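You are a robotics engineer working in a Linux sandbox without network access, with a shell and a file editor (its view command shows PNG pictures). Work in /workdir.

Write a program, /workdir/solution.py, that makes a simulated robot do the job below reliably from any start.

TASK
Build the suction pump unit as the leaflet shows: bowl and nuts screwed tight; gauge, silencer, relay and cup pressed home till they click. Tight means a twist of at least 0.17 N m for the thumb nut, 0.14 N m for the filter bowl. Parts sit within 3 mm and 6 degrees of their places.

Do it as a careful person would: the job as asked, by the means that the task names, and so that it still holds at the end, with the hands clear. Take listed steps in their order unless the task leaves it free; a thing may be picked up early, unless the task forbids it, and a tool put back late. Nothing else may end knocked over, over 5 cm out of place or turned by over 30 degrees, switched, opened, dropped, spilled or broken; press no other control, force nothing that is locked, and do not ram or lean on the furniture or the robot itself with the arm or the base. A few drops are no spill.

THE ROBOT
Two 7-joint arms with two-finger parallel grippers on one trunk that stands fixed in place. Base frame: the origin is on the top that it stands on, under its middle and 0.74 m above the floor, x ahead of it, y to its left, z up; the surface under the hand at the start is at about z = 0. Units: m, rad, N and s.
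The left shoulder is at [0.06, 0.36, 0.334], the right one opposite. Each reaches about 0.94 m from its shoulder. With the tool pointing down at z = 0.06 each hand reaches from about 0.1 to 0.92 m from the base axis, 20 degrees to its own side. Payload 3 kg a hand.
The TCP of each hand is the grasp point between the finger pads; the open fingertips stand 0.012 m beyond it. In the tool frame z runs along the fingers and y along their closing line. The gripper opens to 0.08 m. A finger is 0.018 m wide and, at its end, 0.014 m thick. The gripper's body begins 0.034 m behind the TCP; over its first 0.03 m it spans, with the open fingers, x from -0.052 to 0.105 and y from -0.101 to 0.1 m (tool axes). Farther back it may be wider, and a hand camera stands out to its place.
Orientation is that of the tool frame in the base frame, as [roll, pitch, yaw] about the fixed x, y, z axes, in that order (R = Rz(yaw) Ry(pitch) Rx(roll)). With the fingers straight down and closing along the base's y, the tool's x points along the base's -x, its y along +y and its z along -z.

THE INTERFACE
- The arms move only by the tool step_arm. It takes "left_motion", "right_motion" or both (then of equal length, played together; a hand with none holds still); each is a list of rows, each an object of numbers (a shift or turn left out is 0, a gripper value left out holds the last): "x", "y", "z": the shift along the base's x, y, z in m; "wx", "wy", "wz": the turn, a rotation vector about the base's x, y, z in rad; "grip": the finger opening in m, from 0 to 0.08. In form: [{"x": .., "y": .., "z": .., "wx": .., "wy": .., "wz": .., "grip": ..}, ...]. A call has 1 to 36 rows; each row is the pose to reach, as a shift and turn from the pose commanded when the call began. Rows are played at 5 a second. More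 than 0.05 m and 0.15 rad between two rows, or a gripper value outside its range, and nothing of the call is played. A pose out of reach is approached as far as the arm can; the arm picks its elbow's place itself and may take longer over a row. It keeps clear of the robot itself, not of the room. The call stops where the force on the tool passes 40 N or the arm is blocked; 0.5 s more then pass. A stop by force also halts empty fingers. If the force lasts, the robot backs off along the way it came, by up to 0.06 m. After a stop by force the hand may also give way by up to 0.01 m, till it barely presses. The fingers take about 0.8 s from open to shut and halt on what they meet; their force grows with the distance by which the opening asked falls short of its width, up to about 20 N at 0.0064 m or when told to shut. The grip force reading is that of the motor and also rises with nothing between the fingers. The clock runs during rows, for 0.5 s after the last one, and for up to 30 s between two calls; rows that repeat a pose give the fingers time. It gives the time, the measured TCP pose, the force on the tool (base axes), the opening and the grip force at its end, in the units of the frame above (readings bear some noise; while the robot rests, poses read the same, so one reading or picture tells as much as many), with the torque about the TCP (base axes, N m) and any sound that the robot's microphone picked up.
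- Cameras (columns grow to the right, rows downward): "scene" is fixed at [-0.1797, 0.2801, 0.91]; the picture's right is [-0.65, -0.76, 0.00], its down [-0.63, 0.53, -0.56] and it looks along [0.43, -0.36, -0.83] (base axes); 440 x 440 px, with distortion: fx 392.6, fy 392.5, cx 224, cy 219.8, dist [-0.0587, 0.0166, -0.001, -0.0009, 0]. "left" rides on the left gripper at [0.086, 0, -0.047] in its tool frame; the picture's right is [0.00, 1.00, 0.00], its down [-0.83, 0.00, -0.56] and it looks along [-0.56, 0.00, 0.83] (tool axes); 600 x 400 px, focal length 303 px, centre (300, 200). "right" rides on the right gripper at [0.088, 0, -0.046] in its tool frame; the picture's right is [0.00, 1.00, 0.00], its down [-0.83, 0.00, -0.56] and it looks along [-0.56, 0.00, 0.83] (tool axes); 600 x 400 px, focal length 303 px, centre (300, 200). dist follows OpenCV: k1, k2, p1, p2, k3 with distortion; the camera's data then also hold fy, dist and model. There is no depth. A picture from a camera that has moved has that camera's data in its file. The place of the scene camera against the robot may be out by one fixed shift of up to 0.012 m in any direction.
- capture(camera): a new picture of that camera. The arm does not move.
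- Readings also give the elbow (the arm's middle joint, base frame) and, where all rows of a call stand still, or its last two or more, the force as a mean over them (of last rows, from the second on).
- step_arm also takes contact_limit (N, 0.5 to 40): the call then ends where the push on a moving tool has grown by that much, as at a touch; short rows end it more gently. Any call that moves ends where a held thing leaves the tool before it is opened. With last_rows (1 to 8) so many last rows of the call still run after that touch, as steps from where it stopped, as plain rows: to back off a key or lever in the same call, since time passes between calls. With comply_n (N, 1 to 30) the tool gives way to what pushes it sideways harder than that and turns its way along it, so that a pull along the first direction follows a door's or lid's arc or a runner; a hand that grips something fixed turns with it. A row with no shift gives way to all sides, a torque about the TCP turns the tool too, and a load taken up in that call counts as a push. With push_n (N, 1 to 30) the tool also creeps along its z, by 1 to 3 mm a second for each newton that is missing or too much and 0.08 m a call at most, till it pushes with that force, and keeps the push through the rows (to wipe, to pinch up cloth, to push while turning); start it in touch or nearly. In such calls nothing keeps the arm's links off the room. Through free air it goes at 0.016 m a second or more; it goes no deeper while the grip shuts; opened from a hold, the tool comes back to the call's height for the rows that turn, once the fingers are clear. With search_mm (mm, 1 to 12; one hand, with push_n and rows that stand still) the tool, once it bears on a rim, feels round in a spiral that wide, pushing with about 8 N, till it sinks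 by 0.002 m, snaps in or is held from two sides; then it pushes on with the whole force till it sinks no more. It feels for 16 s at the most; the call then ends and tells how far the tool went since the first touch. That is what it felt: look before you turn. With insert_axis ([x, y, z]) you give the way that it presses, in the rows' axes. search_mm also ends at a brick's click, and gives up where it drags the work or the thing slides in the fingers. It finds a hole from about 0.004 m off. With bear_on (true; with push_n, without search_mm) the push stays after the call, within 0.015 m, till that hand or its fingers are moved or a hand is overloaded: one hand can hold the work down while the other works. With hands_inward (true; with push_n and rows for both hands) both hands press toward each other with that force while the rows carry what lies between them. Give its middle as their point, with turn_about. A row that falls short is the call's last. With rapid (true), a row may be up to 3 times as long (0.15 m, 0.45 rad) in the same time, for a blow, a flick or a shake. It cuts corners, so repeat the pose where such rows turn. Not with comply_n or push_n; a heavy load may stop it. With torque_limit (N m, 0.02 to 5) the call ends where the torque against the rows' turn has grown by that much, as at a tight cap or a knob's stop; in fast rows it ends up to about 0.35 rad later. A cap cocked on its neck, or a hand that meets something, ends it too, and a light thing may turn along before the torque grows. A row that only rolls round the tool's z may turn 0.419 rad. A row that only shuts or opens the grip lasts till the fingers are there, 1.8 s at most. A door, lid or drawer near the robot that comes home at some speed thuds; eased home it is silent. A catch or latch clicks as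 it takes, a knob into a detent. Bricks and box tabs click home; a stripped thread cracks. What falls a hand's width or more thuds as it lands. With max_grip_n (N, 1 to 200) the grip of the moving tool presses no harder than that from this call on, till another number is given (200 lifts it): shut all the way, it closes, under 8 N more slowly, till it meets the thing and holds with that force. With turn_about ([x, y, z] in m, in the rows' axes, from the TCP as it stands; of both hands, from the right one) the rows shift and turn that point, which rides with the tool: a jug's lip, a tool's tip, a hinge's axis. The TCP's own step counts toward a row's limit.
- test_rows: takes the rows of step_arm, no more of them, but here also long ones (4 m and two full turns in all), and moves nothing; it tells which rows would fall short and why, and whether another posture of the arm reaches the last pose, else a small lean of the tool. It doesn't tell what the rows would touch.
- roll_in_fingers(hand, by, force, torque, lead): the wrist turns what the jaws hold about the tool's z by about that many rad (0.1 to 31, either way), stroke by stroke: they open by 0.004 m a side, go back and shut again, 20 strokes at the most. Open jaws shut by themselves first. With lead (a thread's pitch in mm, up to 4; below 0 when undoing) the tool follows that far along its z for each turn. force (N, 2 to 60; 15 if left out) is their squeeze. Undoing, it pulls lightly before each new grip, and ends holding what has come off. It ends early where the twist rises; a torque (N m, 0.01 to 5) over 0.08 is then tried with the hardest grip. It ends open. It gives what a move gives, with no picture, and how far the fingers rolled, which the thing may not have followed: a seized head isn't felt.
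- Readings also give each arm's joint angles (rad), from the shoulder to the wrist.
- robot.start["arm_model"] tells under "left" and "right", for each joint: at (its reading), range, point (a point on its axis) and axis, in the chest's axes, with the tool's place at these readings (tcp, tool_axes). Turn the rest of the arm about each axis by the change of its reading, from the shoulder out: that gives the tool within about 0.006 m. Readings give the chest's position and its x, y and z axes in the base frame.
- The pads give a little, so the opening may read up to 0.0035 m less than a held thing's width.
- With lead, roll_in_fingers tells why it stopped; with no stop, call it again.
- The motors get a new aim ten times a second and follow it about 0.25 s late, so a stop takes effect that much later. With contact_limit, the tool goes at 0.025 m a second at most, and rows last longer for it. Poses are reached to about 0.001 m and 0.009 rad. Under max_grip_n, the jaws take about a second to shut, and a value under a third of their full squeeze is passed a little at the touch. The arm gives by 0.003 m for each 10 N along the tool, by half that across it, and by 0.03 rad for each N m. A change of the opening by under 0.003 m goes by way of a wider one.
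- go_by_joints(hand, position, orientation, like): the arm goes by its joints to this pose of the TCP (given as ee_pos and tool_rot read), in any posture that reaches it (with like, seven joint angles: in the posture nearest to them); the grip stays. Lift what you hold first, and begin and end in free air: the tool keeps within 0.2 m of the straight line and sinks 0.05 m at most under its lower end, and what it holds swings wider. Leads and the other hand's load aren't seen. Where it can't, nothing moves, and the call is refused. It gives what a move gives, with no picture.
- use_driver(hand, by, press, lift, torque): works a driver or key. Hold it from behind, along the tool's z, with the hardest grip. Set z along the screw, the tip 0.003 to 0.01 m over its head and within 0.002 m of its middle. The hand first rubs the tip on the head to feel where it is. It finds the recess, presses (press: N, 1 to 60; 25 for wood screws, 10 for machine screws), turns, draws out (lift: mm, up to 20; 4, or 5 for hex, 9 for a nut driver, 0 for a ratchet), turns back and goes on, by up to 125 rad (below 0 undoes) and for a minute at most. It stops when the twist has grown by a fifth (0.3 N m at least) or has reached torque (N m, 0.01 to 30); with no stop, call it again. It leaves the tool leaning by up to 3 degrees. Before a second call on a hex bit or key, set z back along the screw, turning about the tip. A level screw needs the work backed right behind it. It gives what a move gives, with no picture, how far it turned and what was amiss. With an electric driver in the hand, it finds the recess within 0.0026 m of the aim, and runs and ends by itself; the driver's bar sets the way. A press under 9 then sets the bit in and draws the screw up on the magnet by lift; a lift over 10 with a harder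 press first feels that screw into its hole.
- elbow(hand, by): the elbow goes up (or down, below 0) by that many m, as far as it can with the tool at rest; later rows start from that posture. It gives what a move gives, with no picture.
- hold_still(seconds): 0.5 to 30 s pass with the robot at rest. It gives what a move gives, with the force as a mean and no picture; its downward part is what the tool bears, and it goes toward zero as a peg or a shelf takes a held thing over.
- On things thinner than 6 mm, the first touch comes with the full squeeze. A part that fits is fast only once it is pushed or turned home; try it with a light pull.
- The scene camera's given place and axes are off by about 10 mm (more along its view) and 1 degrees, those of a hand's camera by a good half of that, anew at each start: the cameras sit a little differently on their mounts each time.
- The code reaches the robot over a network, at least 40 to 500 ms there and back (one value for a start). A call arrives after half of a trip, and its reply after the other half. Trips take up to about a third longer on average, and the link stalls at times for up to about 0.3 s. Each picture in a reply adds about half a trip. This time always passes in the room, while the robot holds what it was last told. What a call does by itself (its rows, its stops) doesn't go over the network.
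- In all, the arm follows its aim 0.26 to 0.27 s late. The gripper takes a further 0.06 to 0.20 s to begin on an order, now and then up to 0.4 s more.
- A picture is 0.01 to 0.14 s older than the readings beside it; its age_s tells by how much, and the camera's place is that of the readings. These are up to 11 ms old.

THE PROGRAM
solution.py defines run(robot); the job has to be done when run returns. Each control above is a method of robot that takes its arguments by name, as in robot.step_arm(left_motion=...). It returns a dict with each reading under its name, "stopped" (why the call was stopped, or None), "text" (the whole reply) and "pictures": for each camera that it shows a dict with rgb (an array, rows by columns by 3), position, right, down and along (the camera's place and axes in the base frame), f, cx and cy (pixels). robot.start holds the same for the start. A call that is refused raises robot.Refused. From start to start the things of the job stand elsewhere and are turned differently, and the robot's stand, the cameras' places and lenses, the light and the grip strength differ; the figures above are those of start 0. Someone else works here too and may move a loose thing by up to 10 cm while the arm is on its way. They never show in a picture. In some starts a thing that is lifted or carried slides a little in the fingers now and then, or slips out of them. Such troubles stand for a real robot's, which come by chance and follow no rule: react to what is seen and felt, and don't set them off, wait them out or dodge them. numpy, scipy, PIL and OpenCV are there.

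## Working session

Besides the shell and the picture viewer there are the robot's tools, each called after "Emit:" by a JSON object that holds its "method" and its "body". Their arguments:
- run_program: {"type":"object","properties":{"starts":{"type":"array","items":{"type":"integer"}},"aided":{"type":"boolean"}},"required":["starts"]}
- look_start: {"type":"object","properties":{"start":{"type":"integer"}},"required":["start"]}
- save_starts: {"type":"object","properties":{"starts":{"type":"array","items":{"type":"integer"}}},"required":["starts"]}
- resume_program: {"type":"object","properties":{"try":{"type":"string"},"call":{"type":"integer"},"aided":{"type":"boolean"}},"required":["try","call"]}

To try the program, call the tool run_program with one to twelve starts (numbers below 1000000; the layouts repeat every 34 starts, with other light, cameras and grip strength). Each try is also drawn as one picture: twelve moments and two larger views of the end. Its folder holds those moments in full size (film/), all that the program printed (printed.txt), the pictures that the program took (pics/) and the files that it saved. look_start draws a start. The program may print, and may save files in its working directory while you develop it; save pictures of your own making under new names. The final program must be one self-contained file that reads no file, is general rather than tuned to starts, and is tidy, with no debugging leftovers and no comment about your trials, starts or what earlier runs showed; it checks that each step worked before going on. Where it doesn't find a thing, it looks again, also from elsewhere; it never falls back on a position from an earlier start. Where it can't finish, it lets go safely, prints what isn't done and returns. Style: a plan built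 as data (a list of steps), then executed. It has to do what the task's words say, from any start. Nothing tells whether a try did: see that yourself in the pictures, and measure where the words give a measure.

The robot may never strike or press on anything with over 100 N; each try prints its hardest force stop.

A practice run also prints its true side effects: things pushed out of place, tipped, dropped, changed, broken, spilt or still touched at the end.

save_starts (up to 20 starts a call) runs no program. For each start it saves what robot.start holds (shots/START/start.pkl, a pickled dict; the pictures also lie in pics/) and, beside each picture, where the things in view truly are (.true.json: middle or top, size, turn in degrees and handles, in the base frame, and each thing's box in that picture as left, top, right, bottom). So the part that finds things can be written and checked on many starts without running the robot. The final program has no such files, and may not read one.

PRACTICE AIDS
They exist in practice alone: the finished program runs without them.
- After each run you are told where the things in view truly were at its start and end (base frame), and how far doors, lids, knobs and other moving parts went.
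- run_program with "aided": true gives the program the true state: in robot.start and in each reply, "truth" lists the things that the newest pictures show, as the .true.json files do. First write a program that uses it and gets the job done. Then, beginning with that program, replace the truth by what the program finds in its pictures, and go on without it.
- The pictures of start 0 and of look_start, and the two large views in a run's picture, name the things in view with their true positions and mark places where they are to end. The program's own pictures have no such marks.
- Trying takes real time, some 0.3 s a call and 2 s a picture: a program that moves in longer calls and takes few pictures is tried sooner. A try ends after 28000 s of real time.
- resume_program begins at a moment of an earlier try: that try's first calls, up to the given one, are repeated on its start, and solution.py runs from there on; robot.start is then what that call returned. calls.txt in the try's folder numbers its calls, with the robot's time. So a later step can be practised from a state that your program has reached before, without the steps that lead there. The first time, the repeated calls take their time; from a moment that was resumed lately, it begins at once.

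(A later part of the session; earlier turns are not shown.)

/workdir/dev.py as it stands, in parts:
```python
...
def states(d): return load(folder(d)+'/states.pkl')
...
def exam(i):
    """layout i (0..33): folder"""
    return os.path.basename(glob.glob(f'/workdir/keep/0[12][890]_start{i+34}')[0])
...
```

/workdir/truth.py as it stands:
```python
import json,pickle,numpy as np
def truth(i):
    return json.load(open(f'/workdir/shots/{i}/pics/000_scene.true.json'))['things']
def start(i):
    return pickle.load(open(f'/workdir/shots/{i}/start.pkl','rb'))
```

```bash
cd /workdir; cat src/d3_find.py src/d4_room.py; cat dev.py
```

```text
# ---------------------------------------------------------------- finding the parts

BOARD_TOP = 0.008


@cache
def stances(kind):
    """The poses in which a part may rest on a level face, with its middle above the origin."""
    rots = []
    for tilt in kind.tilts:
        level = tilt in (0, 180)
        span = 360 / (kind.sides or 360) if level else 180 if tilt == 90 and kind.flips else 360
        rots += [turn(2, np.radians(bearing)) @ turn(1, np.radians(tilt)) for bearing in np.arange(0, span, 15)]
    rots = np.array(rots)
    origins = -rots @ kind.shape.middle
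    origins[:, 2] = -(kind.shape.corners @ rots[:, 2].T).min(0)
    return frame(rots, origins)


def facing(view, poses, kind):
    """The poses of a round part, spun about its axis to show the camera the same side always."""
    if kind.sides:
        return poses
    eye = np.einsum('nji,nj->ni', poses[:, :3, :3], view.eye - poses[:, :3, 3])
    return poses @ spin(np.arctan2(eye[:, 1], eye[:, 0]))


def search(kind, views, poses, offsets, count=1):
    """The poses, each moved by its best offset, that all the views show best, and their likeness."""
    middle = apply(poses, [kind.shape.middle]).mean((0, 1))
    total = np.ones((len(poses), len(offsets)))
    for view in views:
        shifts = np.rint(view.project(middle + offsets) - view.project(middle)).astype(int).clip(-PAD, PAD)
        shifts, index = np.unique(shifts, axis=0, return_inverse=True)
        total *= likeness(view, kind.shape, facing(view, poses, kind), shifts)[:, index.ravel()] + 0.01
    best = np.argsort(-total.max(1))[:count]
    return shift(offsets[total[best].argmax(1)]) @ poses[best], total[best].max(1) ** (1 / len(views))


def merit(thing, views):
    """How well the views bear out a thing at its pose, from 0 to 1."""
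    scores = []
    for view in views:
        paint, _, clear = (part[0, 0] for part in scan(view, thing.shape, thing.pose[None]))
        match = Match(view, thing, 1.5, pitch=2.0)
        scores.append(paint * clear * (match.weight * np.exp(-match.miss ** 2)).sum() / (len(match.miss) + 3))
    return float(np.exp(np.log(np.array(scores) + 0.01).mean()))


def patches(view, paint, least, greatest):
    """The middles of the patches of a paint whose radius, on the table, lies between two sizes in millimetres."""
    layer = layers(view)[LAYERS[paint], PAD:-PAD, PAD:-PAD]
    mask = cv2.morphologyEx((layer > 130).astype(np.uint8), cv2.MORPH_CLOSE, np.ones((3, 3)))
    depth = cv2.distanceTransform(mask, cv2.DIST_L2, 3)
    v, u = np.nonzero((depth == cv2.dilate(depth, np.ones((7, 7)))) & (depth > 1.5))
    uv = np.c_[u, v] + 0.5
    spots = view.on_level(uv, 0.02)
    pixel = ((spots - view.eye) @ view.pose[:3, 2]) / view.focal
    radius, kept = depth[v, u] * pixel, []
    for k in np.argsort(-radius):
        if radius[k] > least * MM and pixel[k] < 0.0018 and all(
                norm(spots[k] - spots[j]) > max(0.01, 1.3 * radius[j]) for j in kept):
            kept.append(k)
    return uv[[k for k in kept if radius[k] < greatest * MM]]


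def sightings(view, name, allowed):
    """Parts of one kind that a picture may show, each with its merit. allowed() tells which places to try."""
    kind, found = KINDS[name], []
    for paint, sizes in kind.marks.items():
        uvs = patches(view, paint, *sizes)
        poses = shift(0, 0, kind.perch * MM + BOARD_TOP / 2) @ stances(kind)
        anchors = apply(poses, [kind.shape.centre_of(paint)])[:, 0]
        slack = 0.04 if kind.shape.radius > 0.05 else 0.012
        offsets = lattice(ticks(slack, 0.003), ticks(slack, 0.003), [0])
        for uv in uvs[allowed(view.on_level(uvs, 0.02))]:
            spots = view.on_level(np.tile(uv, (len(anchors), 1)), anchors[:, 2:])
            best, scores = search(kind, [view], shift(spots - anchors) @ poses, offsets, 2)
            for pose in best[scores > 0.12]:
                resting = pose, [1, 1, 0.003, 0.2, 0.2, 1], np.eye(3)
                thing = fit(Thing(name, kind.shape, pose), [view], (3, 2, 1.5), prior=resting)
                found.append((merit(thing, [view]), thing))
    return found


def flipped(thing):
    """A part whose ends are alike, counted from its other end."""
    return thing.at(thing.pose @ about(thing.shape.middle, turn(0, np.pi)))


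def levelled(thing):
    """A part set flat on its foot on the table or a board, or None if it is far from that."""
    rot = swing(thing.axis, UP) @ thing.pose[:3, :3]
    pose = frame(rot, thing.centre - rot @ thing.shape.middle)
    level = min((0, BOARD_TOP), key=lambda z: abs(z - pose[2, 3]))
    if angle_between(thing.axis, UP) > 0.3 or abs(level - pose[2, 3]) > 0.004:
        return None
    pose[2, 3] = level
    return thing.at(pose)


def polish(thing, views, freedom=FREE, occluders=()):
    """A part fitted to the pictures, after a search for its spin and then again from near its place."""
    kind = KINDS[thing.name]
    thing = fit(thing, views, (4, 3, 2), freedom, occluders)
    spins = np.arange(0, 2 * np.pi / kind.sides, 0.06) if kind.sides else [0.0]
    offsets = lattice(*[ticks(0.002, 0.001)] * 3) * freedom[:3]
    pose = search(kind, views, thing.pose @ spin(spins), np.unique(offsets, axis=0))[0][0]
    return fit(thing.at(pose), views, (2, 1.5, 1.5), freedom, occluders)


def study(name, views, centre, occluders=(), reach=0.012):
    """The pose of a part near a point that some close pictures bear out best, and its merit."""
    kind = KINDS[name]
    poses = stances(kind).copy()
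    poses[:, :3, 3] += centre - apply(poses, [kind.shape.middle])[:, 0]
    rough = search(kind, views, poses, lattice(*[ticks(reach, 0.004)] * 3), 24)[0]
    results = []
    for pose in search(kind, views, rough, lattice(*[ticks(0.003, 0.0015)] * 3), 6)[0]:
        thing = polish(Thing(name, kind.shape, pose), views, FREE, occluders)
        thing = flipped(thing) if kind.flips and thing.axis[2] < 0 else thing
        sunk = max(0, -thing.bottom - 0.001)
        results.append((merit(thing, views) * (1 + 0.05 * thing.axis[2] ** 9) * np.exp(-sunk / 0.01), thing))
    for thing in [flat for _, thing in sorted(results, key=first, reverse=True) if (flat := levelled(thing))][:2]:
        thing = polish(thing, views, FLAT, occluders)
        results.append((1.2 * merit(thing, views), thing))
    return max(results, key=first)


# ---------------------------------------------------------------- finding the large things

def locate(thing, views, low, high, step=0.04, allowed=None):
    """Where on the table a large thing stands, between two corners of (x, y, yaw), searched from coarse to fine."""
    steps = np.array([step, step, step / thing.shape.radius])
    cells = lattice(*[np.arange(a, b + s / 2, s) for a, b, s in zip(low, high, steps)])
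    if allowed:
        cells = cells[allowed(np.c_[cells[:, :2], np.zeros(len(cells))])]
    while True:
        poses = frame(turn(2, cells[:, 2]), np.c_[cells[:, :2], np.zeros(len(cells))])
        evidence = np.zeros(len(cells))
        for view in views:
            uv = view.project(apply(poses, [thing.shape.middle])[:, 0])
            near = np.flatnonzero((np.abs(uv - view.centre) < view.centre + 80).all(1))
            for part in np.array_split(near, len(near) // 1000 + 1) if len(near) else ():
                paint, edges, clear = scan(view, thing.shape, poses[part], thinning=3 if steps[0] > 0.008 else 1)
                evidence[part] += (paint + clear / 2 + min(1.5, 0.008 / steps[0]) * (edges - 0.2) - 0.6)[:, 0]
        if steps[0] < 0.003:
            return thing.at(poses[evidence.argmax()])
        best, steps = cells[np.argsort(-evidence)[:int(8 + 1500 * steps[0])]], steps / 2
        cells = np.unique((best[:, None] + lattice(*[(-1, 0, 1)] * 3) * steps).reshape(-1, 3).round(6), axis=0)


def agreement(thing, views, occluders=()):
    """The share of a thing's edges in view that the pictures show where they should be."""
    matches = [Match(view, thing, 2, occluders, pitch=5) for view in views]
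    return sum((m.weight * np.exp(-m.miss ** 2 / 2)).sum() for m in matches) / (sum(len(m.miss) for m in matches) + 20)


def either_way(thing, views, occluders=()):
    """A large thing fitted to the pictures as it stands and turned by half a turn, whichever agrees better."""
    options = [fit(thing.at(thing.pose @ spin(angle)), views, (6, 4, 3, 2), FLAT, occluders) for angle in (0, np.pi)]
    return max(options, key=lambda option: agreement(option, views, occluders))


def relocate(thing, views, reach, swivel):
    """A large thing sought near its pose, so far to either side and so far turned."""
    place = np.r_[thing.pose[:2, 3], np.arctan2(thing.pose[1, 0], thing.pose[0, 0])]
    margin = np.array([reach, reach, swivel])
    return locate(thing, views, place - margin, place + margin, reach / 3)


def anchor(views):
    """Ties a camera to its hand by the pads, which stay sharp in a blend of its pictures while all else blurs."""
    last, half = views[-1], views[-1].opening / 2 / MM
    blend = np.mean([view.rgb for view in views], 0)
    view = View({**last.picture, 'rgb': blend}, last.camera, last.tool, last.opening)
    view.fingers, light = [], np.log(cv2.GaussianBlur(blend.mean(2), (0, 0), 1.5) + 20)
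    pads = Thing('pads', Shape(*[block(17.5, 9.15, -5.6, 9.23, 'dark', (0, s * (half + 4.575))) for s in (1, -1)]), view.tool)
    points, directions, _ = outline(view, pads, pitch=4)
    normal = across(view, apply(pads.pose, points), directions @ pads.pose[:3, :3].T)[1]
    offsets = lattice(ticks(0.018, 0.001), ticks(0.018, 0.001), ticks(0.018, 0.003)) @ view.pose[:3, :3].T
    rim, inside = (view.project(apply(pads.pose, p) + offsets[:, None]) for p in (points, pads.shape.skin[::4]))
    steps = np.abs(sample(light, rim + 2 * normal) - sample(light, rim - 2 * normal)).clip(0, 0.5)
    pose = shift(offsets[(steps.mean(1) - 0.3 * sample(light, inside).mean(1)).argmax()]) @ pads.pose
    pads = fit(pads.at(pose), [view], (4, 3, 2, 2), prior=(pose, [1, 1, 1, 0.03, 0.03, 0.03], np.eye(3)))
    view.camera.anchor = Match(view, pads, 1.5)
    view.camera.mount = inv(view.tool) @ shift(view.tool[:3, 3] - pads.pose[:3, 3]) @ view.pose


def calibrate(guesses, views, overviews):
    """The chassis's pose, found together with the mounts of the cameras from pictures all round it."""
    def alone(guess, view):
        thing = fit(relocate(guess, [view], 0.036, 0.12), [view], (8, 6, 5, 4, 3, 2, 2))
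        return agreement(thing, [view]), thing

    cameras = list({view.camera: None for view in views})
    for camera in cameras:
        anchor([view for view in overviews + views if view.camera is camera])
    chassis = max(guesses, key=lambda guess: sum(alone(guess, view)[0] for view in views[:2]))
    matches = [Match(view, thing, 2) for view in views for score, thing in [alone(chassis, view)] if score > 0.4]
    for reach in (50, 50, 20, 10, 5, 2):
        for match in matches + [camera.anchor for camera in cameras]:
            match.reach = reach
        chassis = solve(chassis, matches, FLAT, cameras)
    chassis = fit(chassis, views, (5, 4, 4, 3, 3, 2), FLAT, cameras=cameras)
    return fit(chassis, views + overviews, (4, 3, 3, 2, 2, 1.5, 1.5), FLAT, cameras=cameras)


def wall_foot(views):
    """The y of the line where the side wall meets the table, or None if the pictures show no such line."""
    xs, ys = np.arange(0.0, 0.5, 0.006), np.arange(-1.3, -0.46, 0.001)
    points = lattice(xs, ys, [0])
    strength, count = np.zeros(len(ys)), np.full(len(ys), 1e-6)
    for view in views:
        light = np.log(sample(view.fine, view.project(points)).sum(1) + 5000.0).reshape(len(xs), -1)
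        fall = cv2.GaussianBlur(-np.gradient(light, axis=1), (0, 0), 1.5)
        seen = view.shows(points, (FEET,)).reshape(len(xs), -1)
        rows = seen.sum(0) > 0.6 * len(xs)
        strength[rows] += np.nanpercentile(np.where(seen, -fall, np.nan)[:, rows], 25, axis=0)
        count[rows] += 1
    strength /= count
    return ys[strength.argmax()] if strength.max() > 0.005 else None


import os
os.environ["OMP_NUM_THREADS"]=os.environ["OPENBLAS_NUM_THREADS"]="1"
import numpy as np,cv2,glob,json,os,pickle,sys,time,re
np.set_printoptions(precision=3,suppress=True,linewidth=200)
for f in sorted(glob.glob('/workdir/src/[a-w]*_*.py')): exec(compile(open(f).read(),f,'exec'))
from viz import load,grid
import truth as TR
def draw(view,things,S=2,occ=True,crop=None,gain=1.3,col=(0,255,0),flip=True):
    im=cv2.resize(cv2.convertScaleAbs(view.rgb[...,::-1],alpha=gain),None,fx=S,fy=S,interpolation=cv2.INTER_CUBIC)
    for t in things:
        p=outline(view,t,[o for o in things if o is not t] if occ else (),pitch=4/S)[0]
        for u,v in np.floor(view.project(apply(t.pose,p))*S).astype(int): im[v,u]=col
    if crop is not None:
        u,v=np.clip((view.project(crop[0])*S).astype(int),0,view.size*S);r=int(crop[1])
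        im=cv2.copyMakeBorder(im,r,r,r,r,0)[v:v+2*r,u:u+2*r]
    return im[::-1,::-1].copy() if flip else im
def dimfit(build,par,items,reaches,free,prior=2.0,verbose=True):
    """items: list of [Thing, views, dof mask, occluders]"""
    keys=list(free)
    for reach in reaches:
        sh=Shape(*build(par),spacing=1);dsh=[]
        for k in keys:
            e=.01;s=Shape(*build({**par,k:par[k]+e}),spacing=1)
            if len(s.tail)!=len(sh.tail): e=-.01;s=Shape(*build({**par,k:par[k]+e}),spacing=1)
            dsh.append(((s.tail-sh.tail)/e,(s.head-sh.head)/e))
        N=len(keys)+6*len(items);H=np.zeros((N,N));g=np.zeros(N);E=[]
        for i,(t,vs,mask,occ) in enumerate(items):
            t.shape=sh
            for v in vs:
                m=Match(v,t,reach,occ,2);e=m.edges
                if len(e)<10: continue
                X,sl,miss,w=m.equations(t.pose)
                J=np.zeros((len(X),N));f=(norm(m.points-sh.tail[e])/norm(sh.head-sh.tail)[e])[:,None]
                for j,(a,b) in enumerate(dsh): J[:,j]=(((a[e]*(1-f)+b[e]*f)@t.pose[:3,:3].T)*sl).sum(1)
                o=len(keys)+6*i;J[:,o:o+6]=np.c_[sl,np.cross(X-t.centre,sl)]*mask
                H+=J.T@(J*w[:,None]);g+=J.T@(w*miss);E.append(np.sqrt((w*miss**2).sum()/(w.sum()+1e-9)))
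        x=np.linalg.solve(H+np.diag(np.r_[np.full(len(keys),1/prior**2),np.tile([1e4]*3+[5]*3,len(items))]),g)
        for j,k in enumerate(keys): par[k]+=x[j]
        for i,(t,*_) in enumerate(items): t.pose=nudged(t.pose,x[len(keys)+6*i:][:6],t.centre)
    if verbose: print('rms',np.round(np.mean(E),2),{k:round(float(par[k]),2) for k in keys})
    return par
def tpose(t): return frame(turn(2,np.radians(t['yaw'])),np.array(t['centre'])-[0,0,t['size'][2]/2])
def folder(d): return f'/workdir/keep/{d}' if os.path.exists(f'/workdir/keep/{d}') else f'/workdir/runs/{d}'
def states(d): return load(folder(d)+'/states.pkl')
def stateat(S,n,tag=''): return [s for s in S if s['n']<=n and s['tag'].startswith(tag)][-1]
START0=TR.start(0)
def restore(s):
    class R: start=dict(s['reading'],arm_model=START0['arm_model'],pictures=START0['pictures'])
    b=Bench(Body(R),[x.part for x in PLAN]);b.wall=s['wall']
    F=dict(s['furniture'])
    if 'stand' in F:
        st,pn=Thing('stand',LEAFLET_STAND,F['stand']),Thing('panel',PANEL,F['panel'])
        b.furniture=[st,pn,fence(slab(s['back']/MM,1200,-1400,900,0,1500))];b.screens+=[st,pn]
    if s['chassis'] is not None: b.chassis=Thing('chassis',CHASSIS,s['chassis'])
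    b.boards=[Thing('board',LARGE_BOARD if big else SMALL_BOARD,p) for big,p in s['boards']]
    b.fitted=[Thing(n,KINDS[n].shape,p.copy()) for n,p in s['fitted']]
    b.leads={Thing(n,KINDS[n].shape,p):sc for n,p,sc in s['leads']}
    if s['held']: h,n,p,w=s['held'][:4];b.held=Hold(h,n,Grasp(KINDS[n].shape,p,w))
    for h,(c,g) in s['cameras'].items(): b.cameras[h].mount,b.cameras[h].greys=c,list(g)
    b.shunned=s['shunned'];return b
def callviews(d,b,want=None):
    """views by call number"""
    F=sorted([f for f in glob.glob(folder(d)+'/pics/*.png') if not os.path.basename(f).startswith('000')],key=lambda f:int(os.path.basename(f).split('_')[0]))
    V={}
    for s,f in zip(load(folder(d)+'/shots.pkl'),F):
        if want is None or s['n'] in want:
            p=json.load(open(f[:-4]+'.json'));p['rgb']=cv2.imread(f)[...,::-1].copy()
            v=V[s['n']]=View(p,b.cameras[s['hand']],s['tool'],s['opening']);v.number=s['n'];v.truth=s['truth']
    return V
def true(truth,name,near):
    T=[t for t in truth if t['name']=={'chassis':'pump chassis'}.get(name,name) and 'centre' in t];return min(T,key=lambda t:norm(t['centre']-near)) if T else None
def exam(i):
    """layout i (0..33): folder"""
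    return os.path.basename(glob.glob(f'/workdir/keep/0[12][890]_start{i+34}')[0])
def bench_of(i):
    b=restore(load('/workdir/data/layouts.pkl')[i]);b.shunned={h:[] for h in HANDS};return b
def desc(m):
    g=m.grasp;s='%d/%.0f'%(round(np.degrees(g.slant)),g.pose[2,3]*1e3)
    if isinstance(m,Meeting): return f'pass>{s}({m.cost:.1f})'
    return f"{m.hand[0].upper()}{s} t{np.degrees(angle_between(m.tools[0][:3,2],-UP)):.0f}({m.cost:.1f})"
```

```bash
cd /workdir; cat src/x_log.py lg.sh t22.py t23.py t44.py t49.py
```

```text
# ================================================================ development logging (not in the final file)
import pickle, time, functools, traceback
np.set_printoptions(precision=3, suppress=True, linewidth=200)
DEV = dict(depth=0, truth=[], n=0, clock=0, file=None, states=[], shots=[], bench=None)


def log(*a):
    if DEV['file'] is None:
        DEV['file'] = open('log.txt', 'w')
    print('%3d %4.0f %3.0f' % (DEV['n'], DEV['clock'], time.process_time()), ' ' * DEV['depth'], *a, file=DEV['file'], flush=True)


def mm(v, d=1):
    return '[' + ' '.join('%.*f' % (d, x * 1e3) for x in np.ravel(v)) + ']'


def versus(thing):
    name = {'chassis': 'pump chassis'}.get(thing.name, thing.name)
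    true = [t for t in DEV['truth'] if t['name'] == name and 'centre' in t]
    if not true:
        return ''
    t = min(true, key=lambda t: norm(np.array(t['centre']) - thing.centre))
    return ' err' + mm(thing.centre - t['centre']) + (' T%d' % t['tilt'] if abs(t['tilt'] - np.degrees(angle_between(thing.axis, UP))) > 2.5 else '')


def show(x):
    if isinstance(x, Thing):
        return '<%s %s t%.0f y%.0f%s>' % (x.name, mm(x.centre, 0), np.degrees(angle_between(x.axis, UP)), np.degrees(np.arctan2(x.pose[1, 0], x.pose[0, 0])), versus(x))
    if isinstance(x, Grasp):
        return 'g%d/%.1f/w%.0f' % (round(np.degrees(x.slant)), x.pose[2, 3] * 1e3, x.width * 1e3)
    if isinstance(x, Approach):
        return '%s:%s t%.0f c%.1f' % (x.hand, show(x.grasp), np.degrees(angle_between(x.tools[0][:3, 2], -UP)), x.cost)
    if isinstance(x, Meeting):
        return 'pass>%s c%.1f' % (show(x.grasp), x.cost)
    if isinstance(x, Step):
        return x.part
    if isinstance(x, Hold):
        return 'hold %s %s' % (x.hand, show(x.grasp))
    if isinstance(x, View):
        return 'view#%s' % getattr(x, 'number', '')
    if isinstance(x, (list, tuple)):
        return '(' + ', '.join(map(show, x[:4])) + ')'
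    if isinstance(x, np.ndarray):
        return mm(x[:3, 3]) if x.shape == (4, 4) else str(x) if x.size < 8 else 'array'
    if isinstance(x, (float, np.floating)):
        return '%.4g' % x
    return str(x)[:50]


def state(tag):
    b = DEV['bench']
    pack = lambda t: (t.name, t.pose.copy())
    DEV['states'].append(dict(
        tag=tag, n=DEV['n'], wall=b.wall, furniture=[pack(t) for t in b.furniture], chassis=b.chassis and b.chassis.pose.copy(),
        back=b.furniture[-1].shape.corners[:, 0].min(),
        boards=[(t.shape is LARGE_BOARD, t.pose.copy()) for t in b.boards], fitted=[pack(t) for t in b.fitted],
        leads=[(*pack(t), s) for t, s in b.leads.items()], held=b.held and (b.held.hand, b.held.name, b.held.grasp.pose.copy(), b.held.grasp.width),
        cameras={h: (c.mount.copy(), list(c.greys)) for h, c in b.cameras.items()}, shunned={h: list(v) for h, v in b.shunned.items()},
        reading={k: v for k, v in b.body.reading.items() if k not in ('pictures', 'text', 'arm_model')}, truth=DEV['truth'], limits=b.body.limits))
    pickle.dump(DEV['states'], open('states.pkl', 'wb'))


def watch(owner, name, before=False, quiet=False, snapshot=False):
    inner = getattr(owner, name) if owner else globals()[name]

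    @functools.wraps(inner)
    def outer(*a, **k):
        args = ' '.join(map(show, a[1:] if owner else a[:1]))
        if snapshot:
            state(name + ' ' + args)
        if before:
            log(name, args)
        DEV['depth'] += before
        try:
            r = inner(*a, **k)
        except Trouble as e:
            DEV['depth'] -= before
            log('!!' if not getattr(e, 'told', 0) else '..', name, '' if before else args, e)
            e.told = 1
            raise
        DEV['depth'] -= before
        if not quiet and (r is not None or not before):
            log('=' if before else name + ' ' + args + ' =', show(r))
        return r
    setattr(owner, name, outer) if owner else globals().__setitem__(name, outer)


def logged_call(self, control, **k):
    DEV['n'] += 1
    if DEV['clock'] > DEV.get('limit', 2700):
        raise SystemExit('out of practice time')
    try:
        r = plain_call(self, control, **k)
    except Trouble as e:
        DEV['n'] -= 1
        log('REFUSED', str(e)[:260], np.round(k.get('like', 0), 2))
        raise
    DEV['clock'] = r.get('clock', DEV['clock'])
    if r.get('truth'):
        DEV['truth'] = r['truth']
    if control == 'capture':
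        return r
    hand = k.get('hand') or [x for x in k if x.endswith('_motion')][0][:-7]
    notes = [l[:200] for l in r['text'].split('\n') if not l.startswith(('left_', 'right_', 'clock', 'chest', 'truth', '{', '[', ' ', 'stops so', 'hardest', 'stopped in')) and 'joints allow' not in l and l]
    rows = k.get(hand + '_motion')
    what = control if not rows else 'grip %.1f' % (rows[-1]['grip'] * 1e3) if 'grip' in rows[-1] else 'rows%d %s lim%s' % (len(rows), mm([rows[-1].get(c, 0) for c in 'xyz']), k.get('contact_limit', '-'))
    if control != 'go_by_joints' or notes or r['stopped']:
        log('   .', hand[0], what, '>', mm(r[hand + '_ee_pos']), 'F', np.round(r[hand + '_force']), 'o%.1f' % (r[hand + '_opening'] * 1e3), 'g%.0f' % r[hand + '_grasp_force'],
            ('STOP ' + r['stopped'][:110]) if r['stopped'] else '', notes or '', 'q7 %.2f' % self.joints(hand)[6] if control == 'roll_in_fingers' else '')
    return r


plain_call, Body.call = Body.call, logged_call
plain_snap, plain_init = Bench.snap, Bench.__init__


def logged_snap(self, hand):
    view = plain_snap(self, hand)
    view.number = DEV['n']
    DEV['shots'].append(dict(n=DEV['n'], hand=hand, tool=view.tool, opening=view.opening, truth=DEV['truth']))
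    pickle.dump(DEV['shots'], open('shots.pkl', 'wb'))
    return view


def logged_init(self, *a):
    plain_init(self, *a)
    DEV['bench'] = self


Bench.snap, Bench.__init__ = logged_snap, logged_init
for name in ('survey', 'find_chassis', 'examine'):
    watch(Bench, name, before=True)
watch(Bench, 'find', before=True, snapshot=True)
for name in ('look', 'refit_chassis'):
    watch(Bench, name)
watch(Bench, 'travel', quiet=True)
watch(Planner, 'best', snapshot=True)
watch(Planner, 'from_above')
for name in ('carry_out', 'pick', 'hand_over', 'set_down', 'insert', 'measure', 'press', 'screw', 'recover'):
    watch(Fitter, name, before=True, snapshot=name in ('measure',))
for name in ('close_on',):
    watch(Fitter, name)
watch(Fitter, 'regard', snapshot=True)
for name in ('study', 'wall_foot'):
    watch(None, name)
plain_survey, plain_regard, plain_measure = Bench.survey, Fitter.regard, Fitter.measure


def logged_survey(self):
    plain_survey(self)
    log('WALL %.3f' % self.wall, show(self.chassis), *map(show, self.furniture[:2] + self.boards))
    for t in self.loose():
        log('  lead %.2f' % self.leads[t], show(t))
    log('  missing', self.missing(), 'spare', len(self.leads) - len(self.loose()))
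    state('surveyed')


def logged_regard(self, views):
    before = self.held_part()
    r = plain_regard(self, views)
    log('  in hand was', show(before), 'now', show(self.held_part()))
    return r


def logged_measure(self, step, hand):
    plain_measure(self, step, hand)
    log('  SITS at %.1f' % (self.placed.pose[2, 3] / MM), show(self.placed.at(self.bench.chassis.pose @ self.placed.pose)), show(self.bench.chassis))


Bench.survey, Fitter.regard, Fitter.measure = logged_survey, logged_regard, logged_measure
plain_run = run


def run(robot):
    try:
        plain_run(robot)
    except SystemExit:
        log('TIME LIMIT')
    except Exception:
        log(traceback.format_exc())
        raise
    finally:
        log('END')
#!/bin/sh
# lg.sh folder from to [v]   : compact log between call numbers
awk -v a=$2 -v b=$3 '$1+0>=a && $1+0<=b' runs/$1/log.txt | if [ -z "$4" ]; then grep -v -E '   \. | look |study|lead '; else grep -v -E 'lead '; fi | sed -E 's/^ *([0-9]+) +[0-9]+ +[0-9]+ +/\1 /; s/vacuum |thumb |filter |bronze |suction |rubber |clamp |valve //g; s/stopped in row/row/; s/; the commanded pose.*//' | cut -c1-${W:-200}
from dev import *
for i in map(int,sys.argv[1:]):
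    b=bench_of(i);out=[];T0=time.time()
    for s in PLAN:
        L=[t for t in b.loose() if t.name==s.part];t0=time.time();r=s.part.split()[-1][:4]+' ';bad=False
        if L:
            try: M=Planner(b,L[0],b.chassis.pose@s.seat(s.rest)).best();r+=' '.join(map(desc,M));bad=len(M)>3 or max(m.cost for m in M)>5 or len(M)>2 and L[0].axis[2]>.9
            except Trouble as e: r+='NOWAY %s t%d'%(L[0].centre,np.degrees(angle_between(L[0].axis,UP)));bad=True
            b.forget(L[0])
        p=Thing(s.part,KINDS[s.part].shape,s.seat(s.home));b.fitted.append(p)
        if s.finish=='screw':
            try: a=Planner(b,p,b.chassis.pose@s.seat(s.home)).from_above(KINDS[s.part].holds[0][1]*MM+.012,STROKE);r+=' screw '+desc(a);bad|=a.cost>4
            except Trouble: r+=' NOSCREW';bad=True
        dt=time.time()-t0
        if dt>5: r+=' [%.0fs]'%dt;bad=True
        if bad: out.append(r)
    print(i,'%.0fs'%(time.time()-T0),' | '.join(out),flush=True)
from dev import *
def setup(i,k):
    b=bench_of(i)
    for s in PLAN[:k]:
        b.forget([t for t in b.loose() if t.name==s.part][0]);b.fitted.append(Thing(s.part,KINDS[s.part].shape,s.seat(s.home)))
    s=PLAN[k];t=[t for t in b.loose() if t.name==s.part][0]
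    return b,s,t,Planner(b,t,b.chassis.pose@s.seat(s.rest))
if __name__=='__main__':
  for a in sys.argv[1:]:
    i,k=map(int,a.split(':'));b,s,t,P=setup(i,k);G=grasps(P.kind)
    pk={h:sum(P.picking(h,g) is not None for g in G if len(P.pick_poses(g)[0])) for h in HANDS}
    st={h:sum(P.seating(h,g) is not None for g in G if g.slant<.85) for h in HANDS}
    free=0;best=-1;sp=P.space('right','lying');sp2=P.space('left','lying')
    for g in G:
        T=P.pick_poses(g)[0]
        if len(T): gp=np.maximum(sp.hand_gap(T,g.span-.001,reach=.008),sp2.hand_gap(T,g.span-.001,reach=.008));free+=(gp>.0008).sum();best=max(best,gp.max())
    near=sorted([(o.distance(t.cloud()).min(),o.name) for o in P.others+[FEET,POLE]+b.furniture])[:3]
    print(a,s.part.split()[-1],t.centre,'pick',*pk.values(),'seat',*st.values(),'free',free,'%.1f'%(best*1e3),'wall %.0f'%((t.centre[1]-b.wall)*1e3),[(n.split()[-1],round(float(d)*1e3)) for d,n in near],flush=True)
from dev import *
L={}
for i in range(34):
    S=states(exam(i));s=S[-1];T=s['truth']
    allT={}
    for sh in load(folder(exam(i))+'/shots.pkl'):
        for t in sh['truth']:
            if t['name'] in KINDS and 'centre' in t:
                k=[q for q in allT if q[0]==t['name'] and (t['name']!='thumb nut' or norm(np.array(q[1])-t['centre'])<.01)]
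                allT[k[0] if k else (t['name'],tuple(t['centre']))]=t
    leads=[]
    for t in list(allT.values()):
        c=np.array(t['centre']);K=KINDS[t['name']]
        cand=sorted([(norm(apply(p,K.shape.middle)-c),k) for k,(n,p,sc) in enumerate(s['leads']) if n==t['name']])
        if t['name']=='thumb nut' and sum(l[0]=='thumb nut' for l in leads)>=3: continue
        d,k=cand[0] if cand else (9,0);p=s['leads'][k][1].copy()
        tl=np.degrees(angle_between(p[:3,2],UP))
        if d>.002 or min(abs(tl-t['tilt']),abs(180-tl-t['tilt']))>4:
            print(i,t['name'],'fixed',round(d*1e3,1),round(tl),t['tilt'],t['yaw'])
            R=p[:3,:3] if d<.02 else np.eye(3)
            ax=unit(R[:,2]*[1,1,0]+[1e-6,0,0]) if d<.02 else np.array([-1.,0,0]);a=np.radians(t['tilt']);R=swing(R[:,2],ax*np.sin(a)+UP*np.cos(a))@R
            p=frame(R,c-R@K.shape.middle)
        leads.append((t['name'],p,1.0))
    assert len(leads)==13,(i,len(leads))
    L[i]=dict(s,leads=leads)
pickle.dump(L,open('data/layouts.pkl','wb'))
from dev import *
ims=[]
for i in (0,1,6,11,18,31,19,27,5,8):
    b=bench_of(i);V=callviews(exam(i),b);G=[t for t in b.loose() if t.name=='vacuum gauge'][0]
    vs=sorted([v for v in V.values() if v.shows(G.centre[None],b.screens,30).any()],key=lambda v:norm(v.eye-G.centre))[:1]
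    ims+=[cv2.resize(draw(v,[G],S=3,crop=(G.centre,190)),(300,300),interpolation=cv2.INTER_AREA) for v in vs]
cv2.imwrite('pics/b.png',np.vstack([np.hstack(ims[:5]),np.hstack(ims[5:])]))
```

View /workdir/start0/pics/000_scene.png

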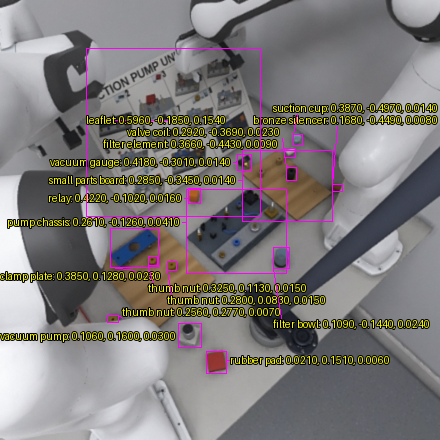

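View /workdir/pics/b.png

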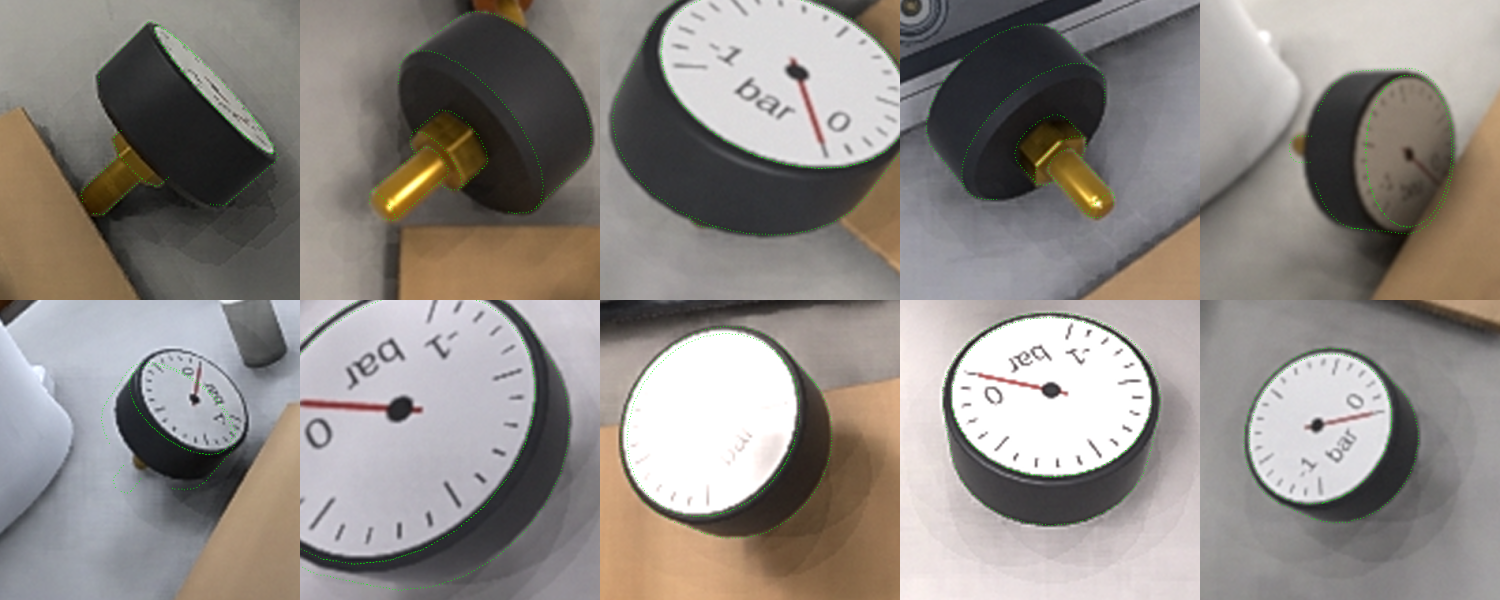

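```bash
cd /workdir; cat t48.py; python3 - <<'E'
from dev import *
T=TR.start(0)
print(T['truth'] if 'truth' in T else T.keys())
S=states(exam(0));
for t in S[-1]['truth']: print(t)
E
nproc; free -g
```

```text
from dev import *
def build(p): return [block(p['w'],p['d'],0,p['t'],'wood'),rod(2.5,8,p['hp'],'wood',(p['px'],p['py'])),
  rod(p['r1'],8,p['h1'],'wood',(p['x1'],p['y1']),sides=None),mouth(p['m1'],p['h1'],(p['x1'],p['y1'])),rod(p['r2'],8,p['h2'],'wood',(p['x2'],p['y2'])),mouth(p['m2'],p['h2'],(p['x2'],p['y2']))]
par=dict(w=150,d=230,t=8,hp=16,px=44,py=-79,r1=9.3,r2=9.3,h1=26,h2=26,x1=-42.4,x2=44.7,y1=78,y2=78,m1=4,m2=3.5)
items=[]
for i in (0,2,5,7,8,10,12,13,19,22,24,27,30):
    b=bench_of(i);V=callviews(exam(i),b);T=[t for v in V.values() for t in v.truth if t['name']=='small parts board'][-1]
    B=Thing('board',SMALL_BOARD,tpose(T));posts=apply(B.pose,np.array([[-42,78,28],[44,78,28],[44,-79,16]])*MM)
    vs=sorted([v for v in V.values() if v.shows(posts,b.screens,20).any()],key=lambda v:norm(v.eye-posts).min())[:6]
    items.append([B,vs,FLAT,b.screens+b.loose()+[b.chassis]])
dimfit(build,par,items,(8,6,5,4,3,2,2),par.keys())
pickle.dump(par,open('c0.pkl','wb'))
ims=[cv2.resize(draw(it[1][0],[it[0]],S=2,crop=(apply(it[0].pose,np.array([0,.078,.02])),220)),(400,400)) for it in items[:6]]
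cv2.imwrite('pics/a.png',np.vstack([np.hstack(ims[:3]),np.hstack(ims[3:])]))
dict_keys(['stopped', 'text', 'clock', 'left_ee_pos', 'left_tool_rot', 'left_force', 'left_wrist_torque', 'left_opening', 'left_grasp_force', 'left_joint angles', 'left_elbow', 'right_ee_pos', 'right_tool_rot', 'right_force', 'right_wrist_torque', 'right_opening', 'right_grasp_force', 'right_joint angles', 'right_elbow', 'chest position', 'chest axes', 'pictures', 'arm_model'])
{'name': 'pump chassis', 'centre': [0.261, -0.126, 0.041], 'size': [0.24, 0.15, 0.082], 'yaw': -86.0, 'tilt': 0, 'foot_top_z': [0.0, 0.082]}
{'name': 'rubber pad', 'centre': [0.021, 0.151, 0.006], 'size': [0.04, 0.04, 0.012], 'yaw': 150.0, 'tilt': 0, 'foot_top_z': [0.0, 0.012]}
{'name': 'vacuum pump', 'centre': [0.106, 0.16, 0.03], 'size': [0.04, 0.04, 0.06], 'yaw': -146.0, 'tilt': 0, 'foot_top_z': [0.0, 0.06]}
{'name': 'clamp plate', 'centre': [0.385, 0.128, 0.023], 'size': [0.124, 0.046, 0.005], 'yaw': -88.0, 'tilt': 0, 'foot_top_z': [0.02, 0.025]}
{'name': 'filter element', 'centre': [0.366, -0.443, 0.009], 'size': [0.019, 0.019, 0.03], 'yaw': -2.0, 'tilt': 90, 'foot_top_z': [-0.004, 0.021]}
{'name': 'valve coil', 'centre': [0.292, -0.369, 0.023], 'size': [0.028, 0.028, 0.03], 'yaw': 57.0, 'tilt': 0, 'foot_top_z': [0.008, 0.038]}
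{'name': 'thumb nut', 'centre': [0.325, 0.113, 0.015], 'size': [0.024, 0.024, 0.013], 'yaw': -98.0, 'tilt': 0, 'foot_top_z': [0.008, 0.021]}
{'name': 'thumb nut', 'centre': [0.28, 0.083, 0.015], 'size': [0.024, 0.024, 0.013], 'yaw': 155.0, 'tilt': 0, 'foot_top_z': [0.008, 0.021]}
{'name': 'filter bowl', 'centre': [0.109, -0.144, 0.024], 'size': [0.036, 0.035, 0.048], 'yaw': -139.0, 'tilt': 0, 'foot_top_z': [0.0, 0.048]}
{'name': 'vacuum gauge', 'centre': [0.418, -0.301, 0.014], 'size': [0.042, 0.042, 0.041], 'yaw': -41.0, 'tilt': 54, 'foot_top_z': [-0.021, 0.049]}
{'name': 'bronze silencer', 'centre': [0.168, -0.449, 0.008], 'size': [0.016, 0.016, 0.044], 'yaw': 123.0, 'tilt': 90, 'foot_top_z': [-0.003, 0.019]}
{'name': 'relay', 'centre': [0.422, -0.102, 0.016], 'size': [0.026, 0.026, 0.032], 'yaw': 37.0, 'tilt': 0, 'foot_top_z': [0.0, 0.032]}
{'name': 'suction cup', 'centre': [0.387, -0.497, 0.014], 'size': [0.026, 0.025, 0.028], 'yaw': -135.0, 'tilt': 0, 'foot_top_z': [0.0, 0.028]}
{'name': 'leaflet', 'centre': [0.596, -0.185, 0.154], 'size': [0.5, 0.218, 0.309], 'yaw': -88.0, 'tilt': 0, 'foot_top_z': [0.0, 0.309]}
{'name': 'large parts board', 'centre': [0.3, 0.125, 0.01], 'size': [0.2, 0.25, 0.02], 'yaw': -88.0, 'tilt': 0, 'foot_top_z': [0.0, 0.02]}
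{'name': 'small parts board', 'centre': [0.285, -0.345, 0.014], 'size': [0.15, 0.23, 0.028], 'yaw': -90.0, 'tilt': 0, 'foot_top_z': [0.0, 0.028]}
2
               total        used        free      shared  buff/cache   available
Mem:               3           0           3           0           0           3
Swap:              0           0           0
```

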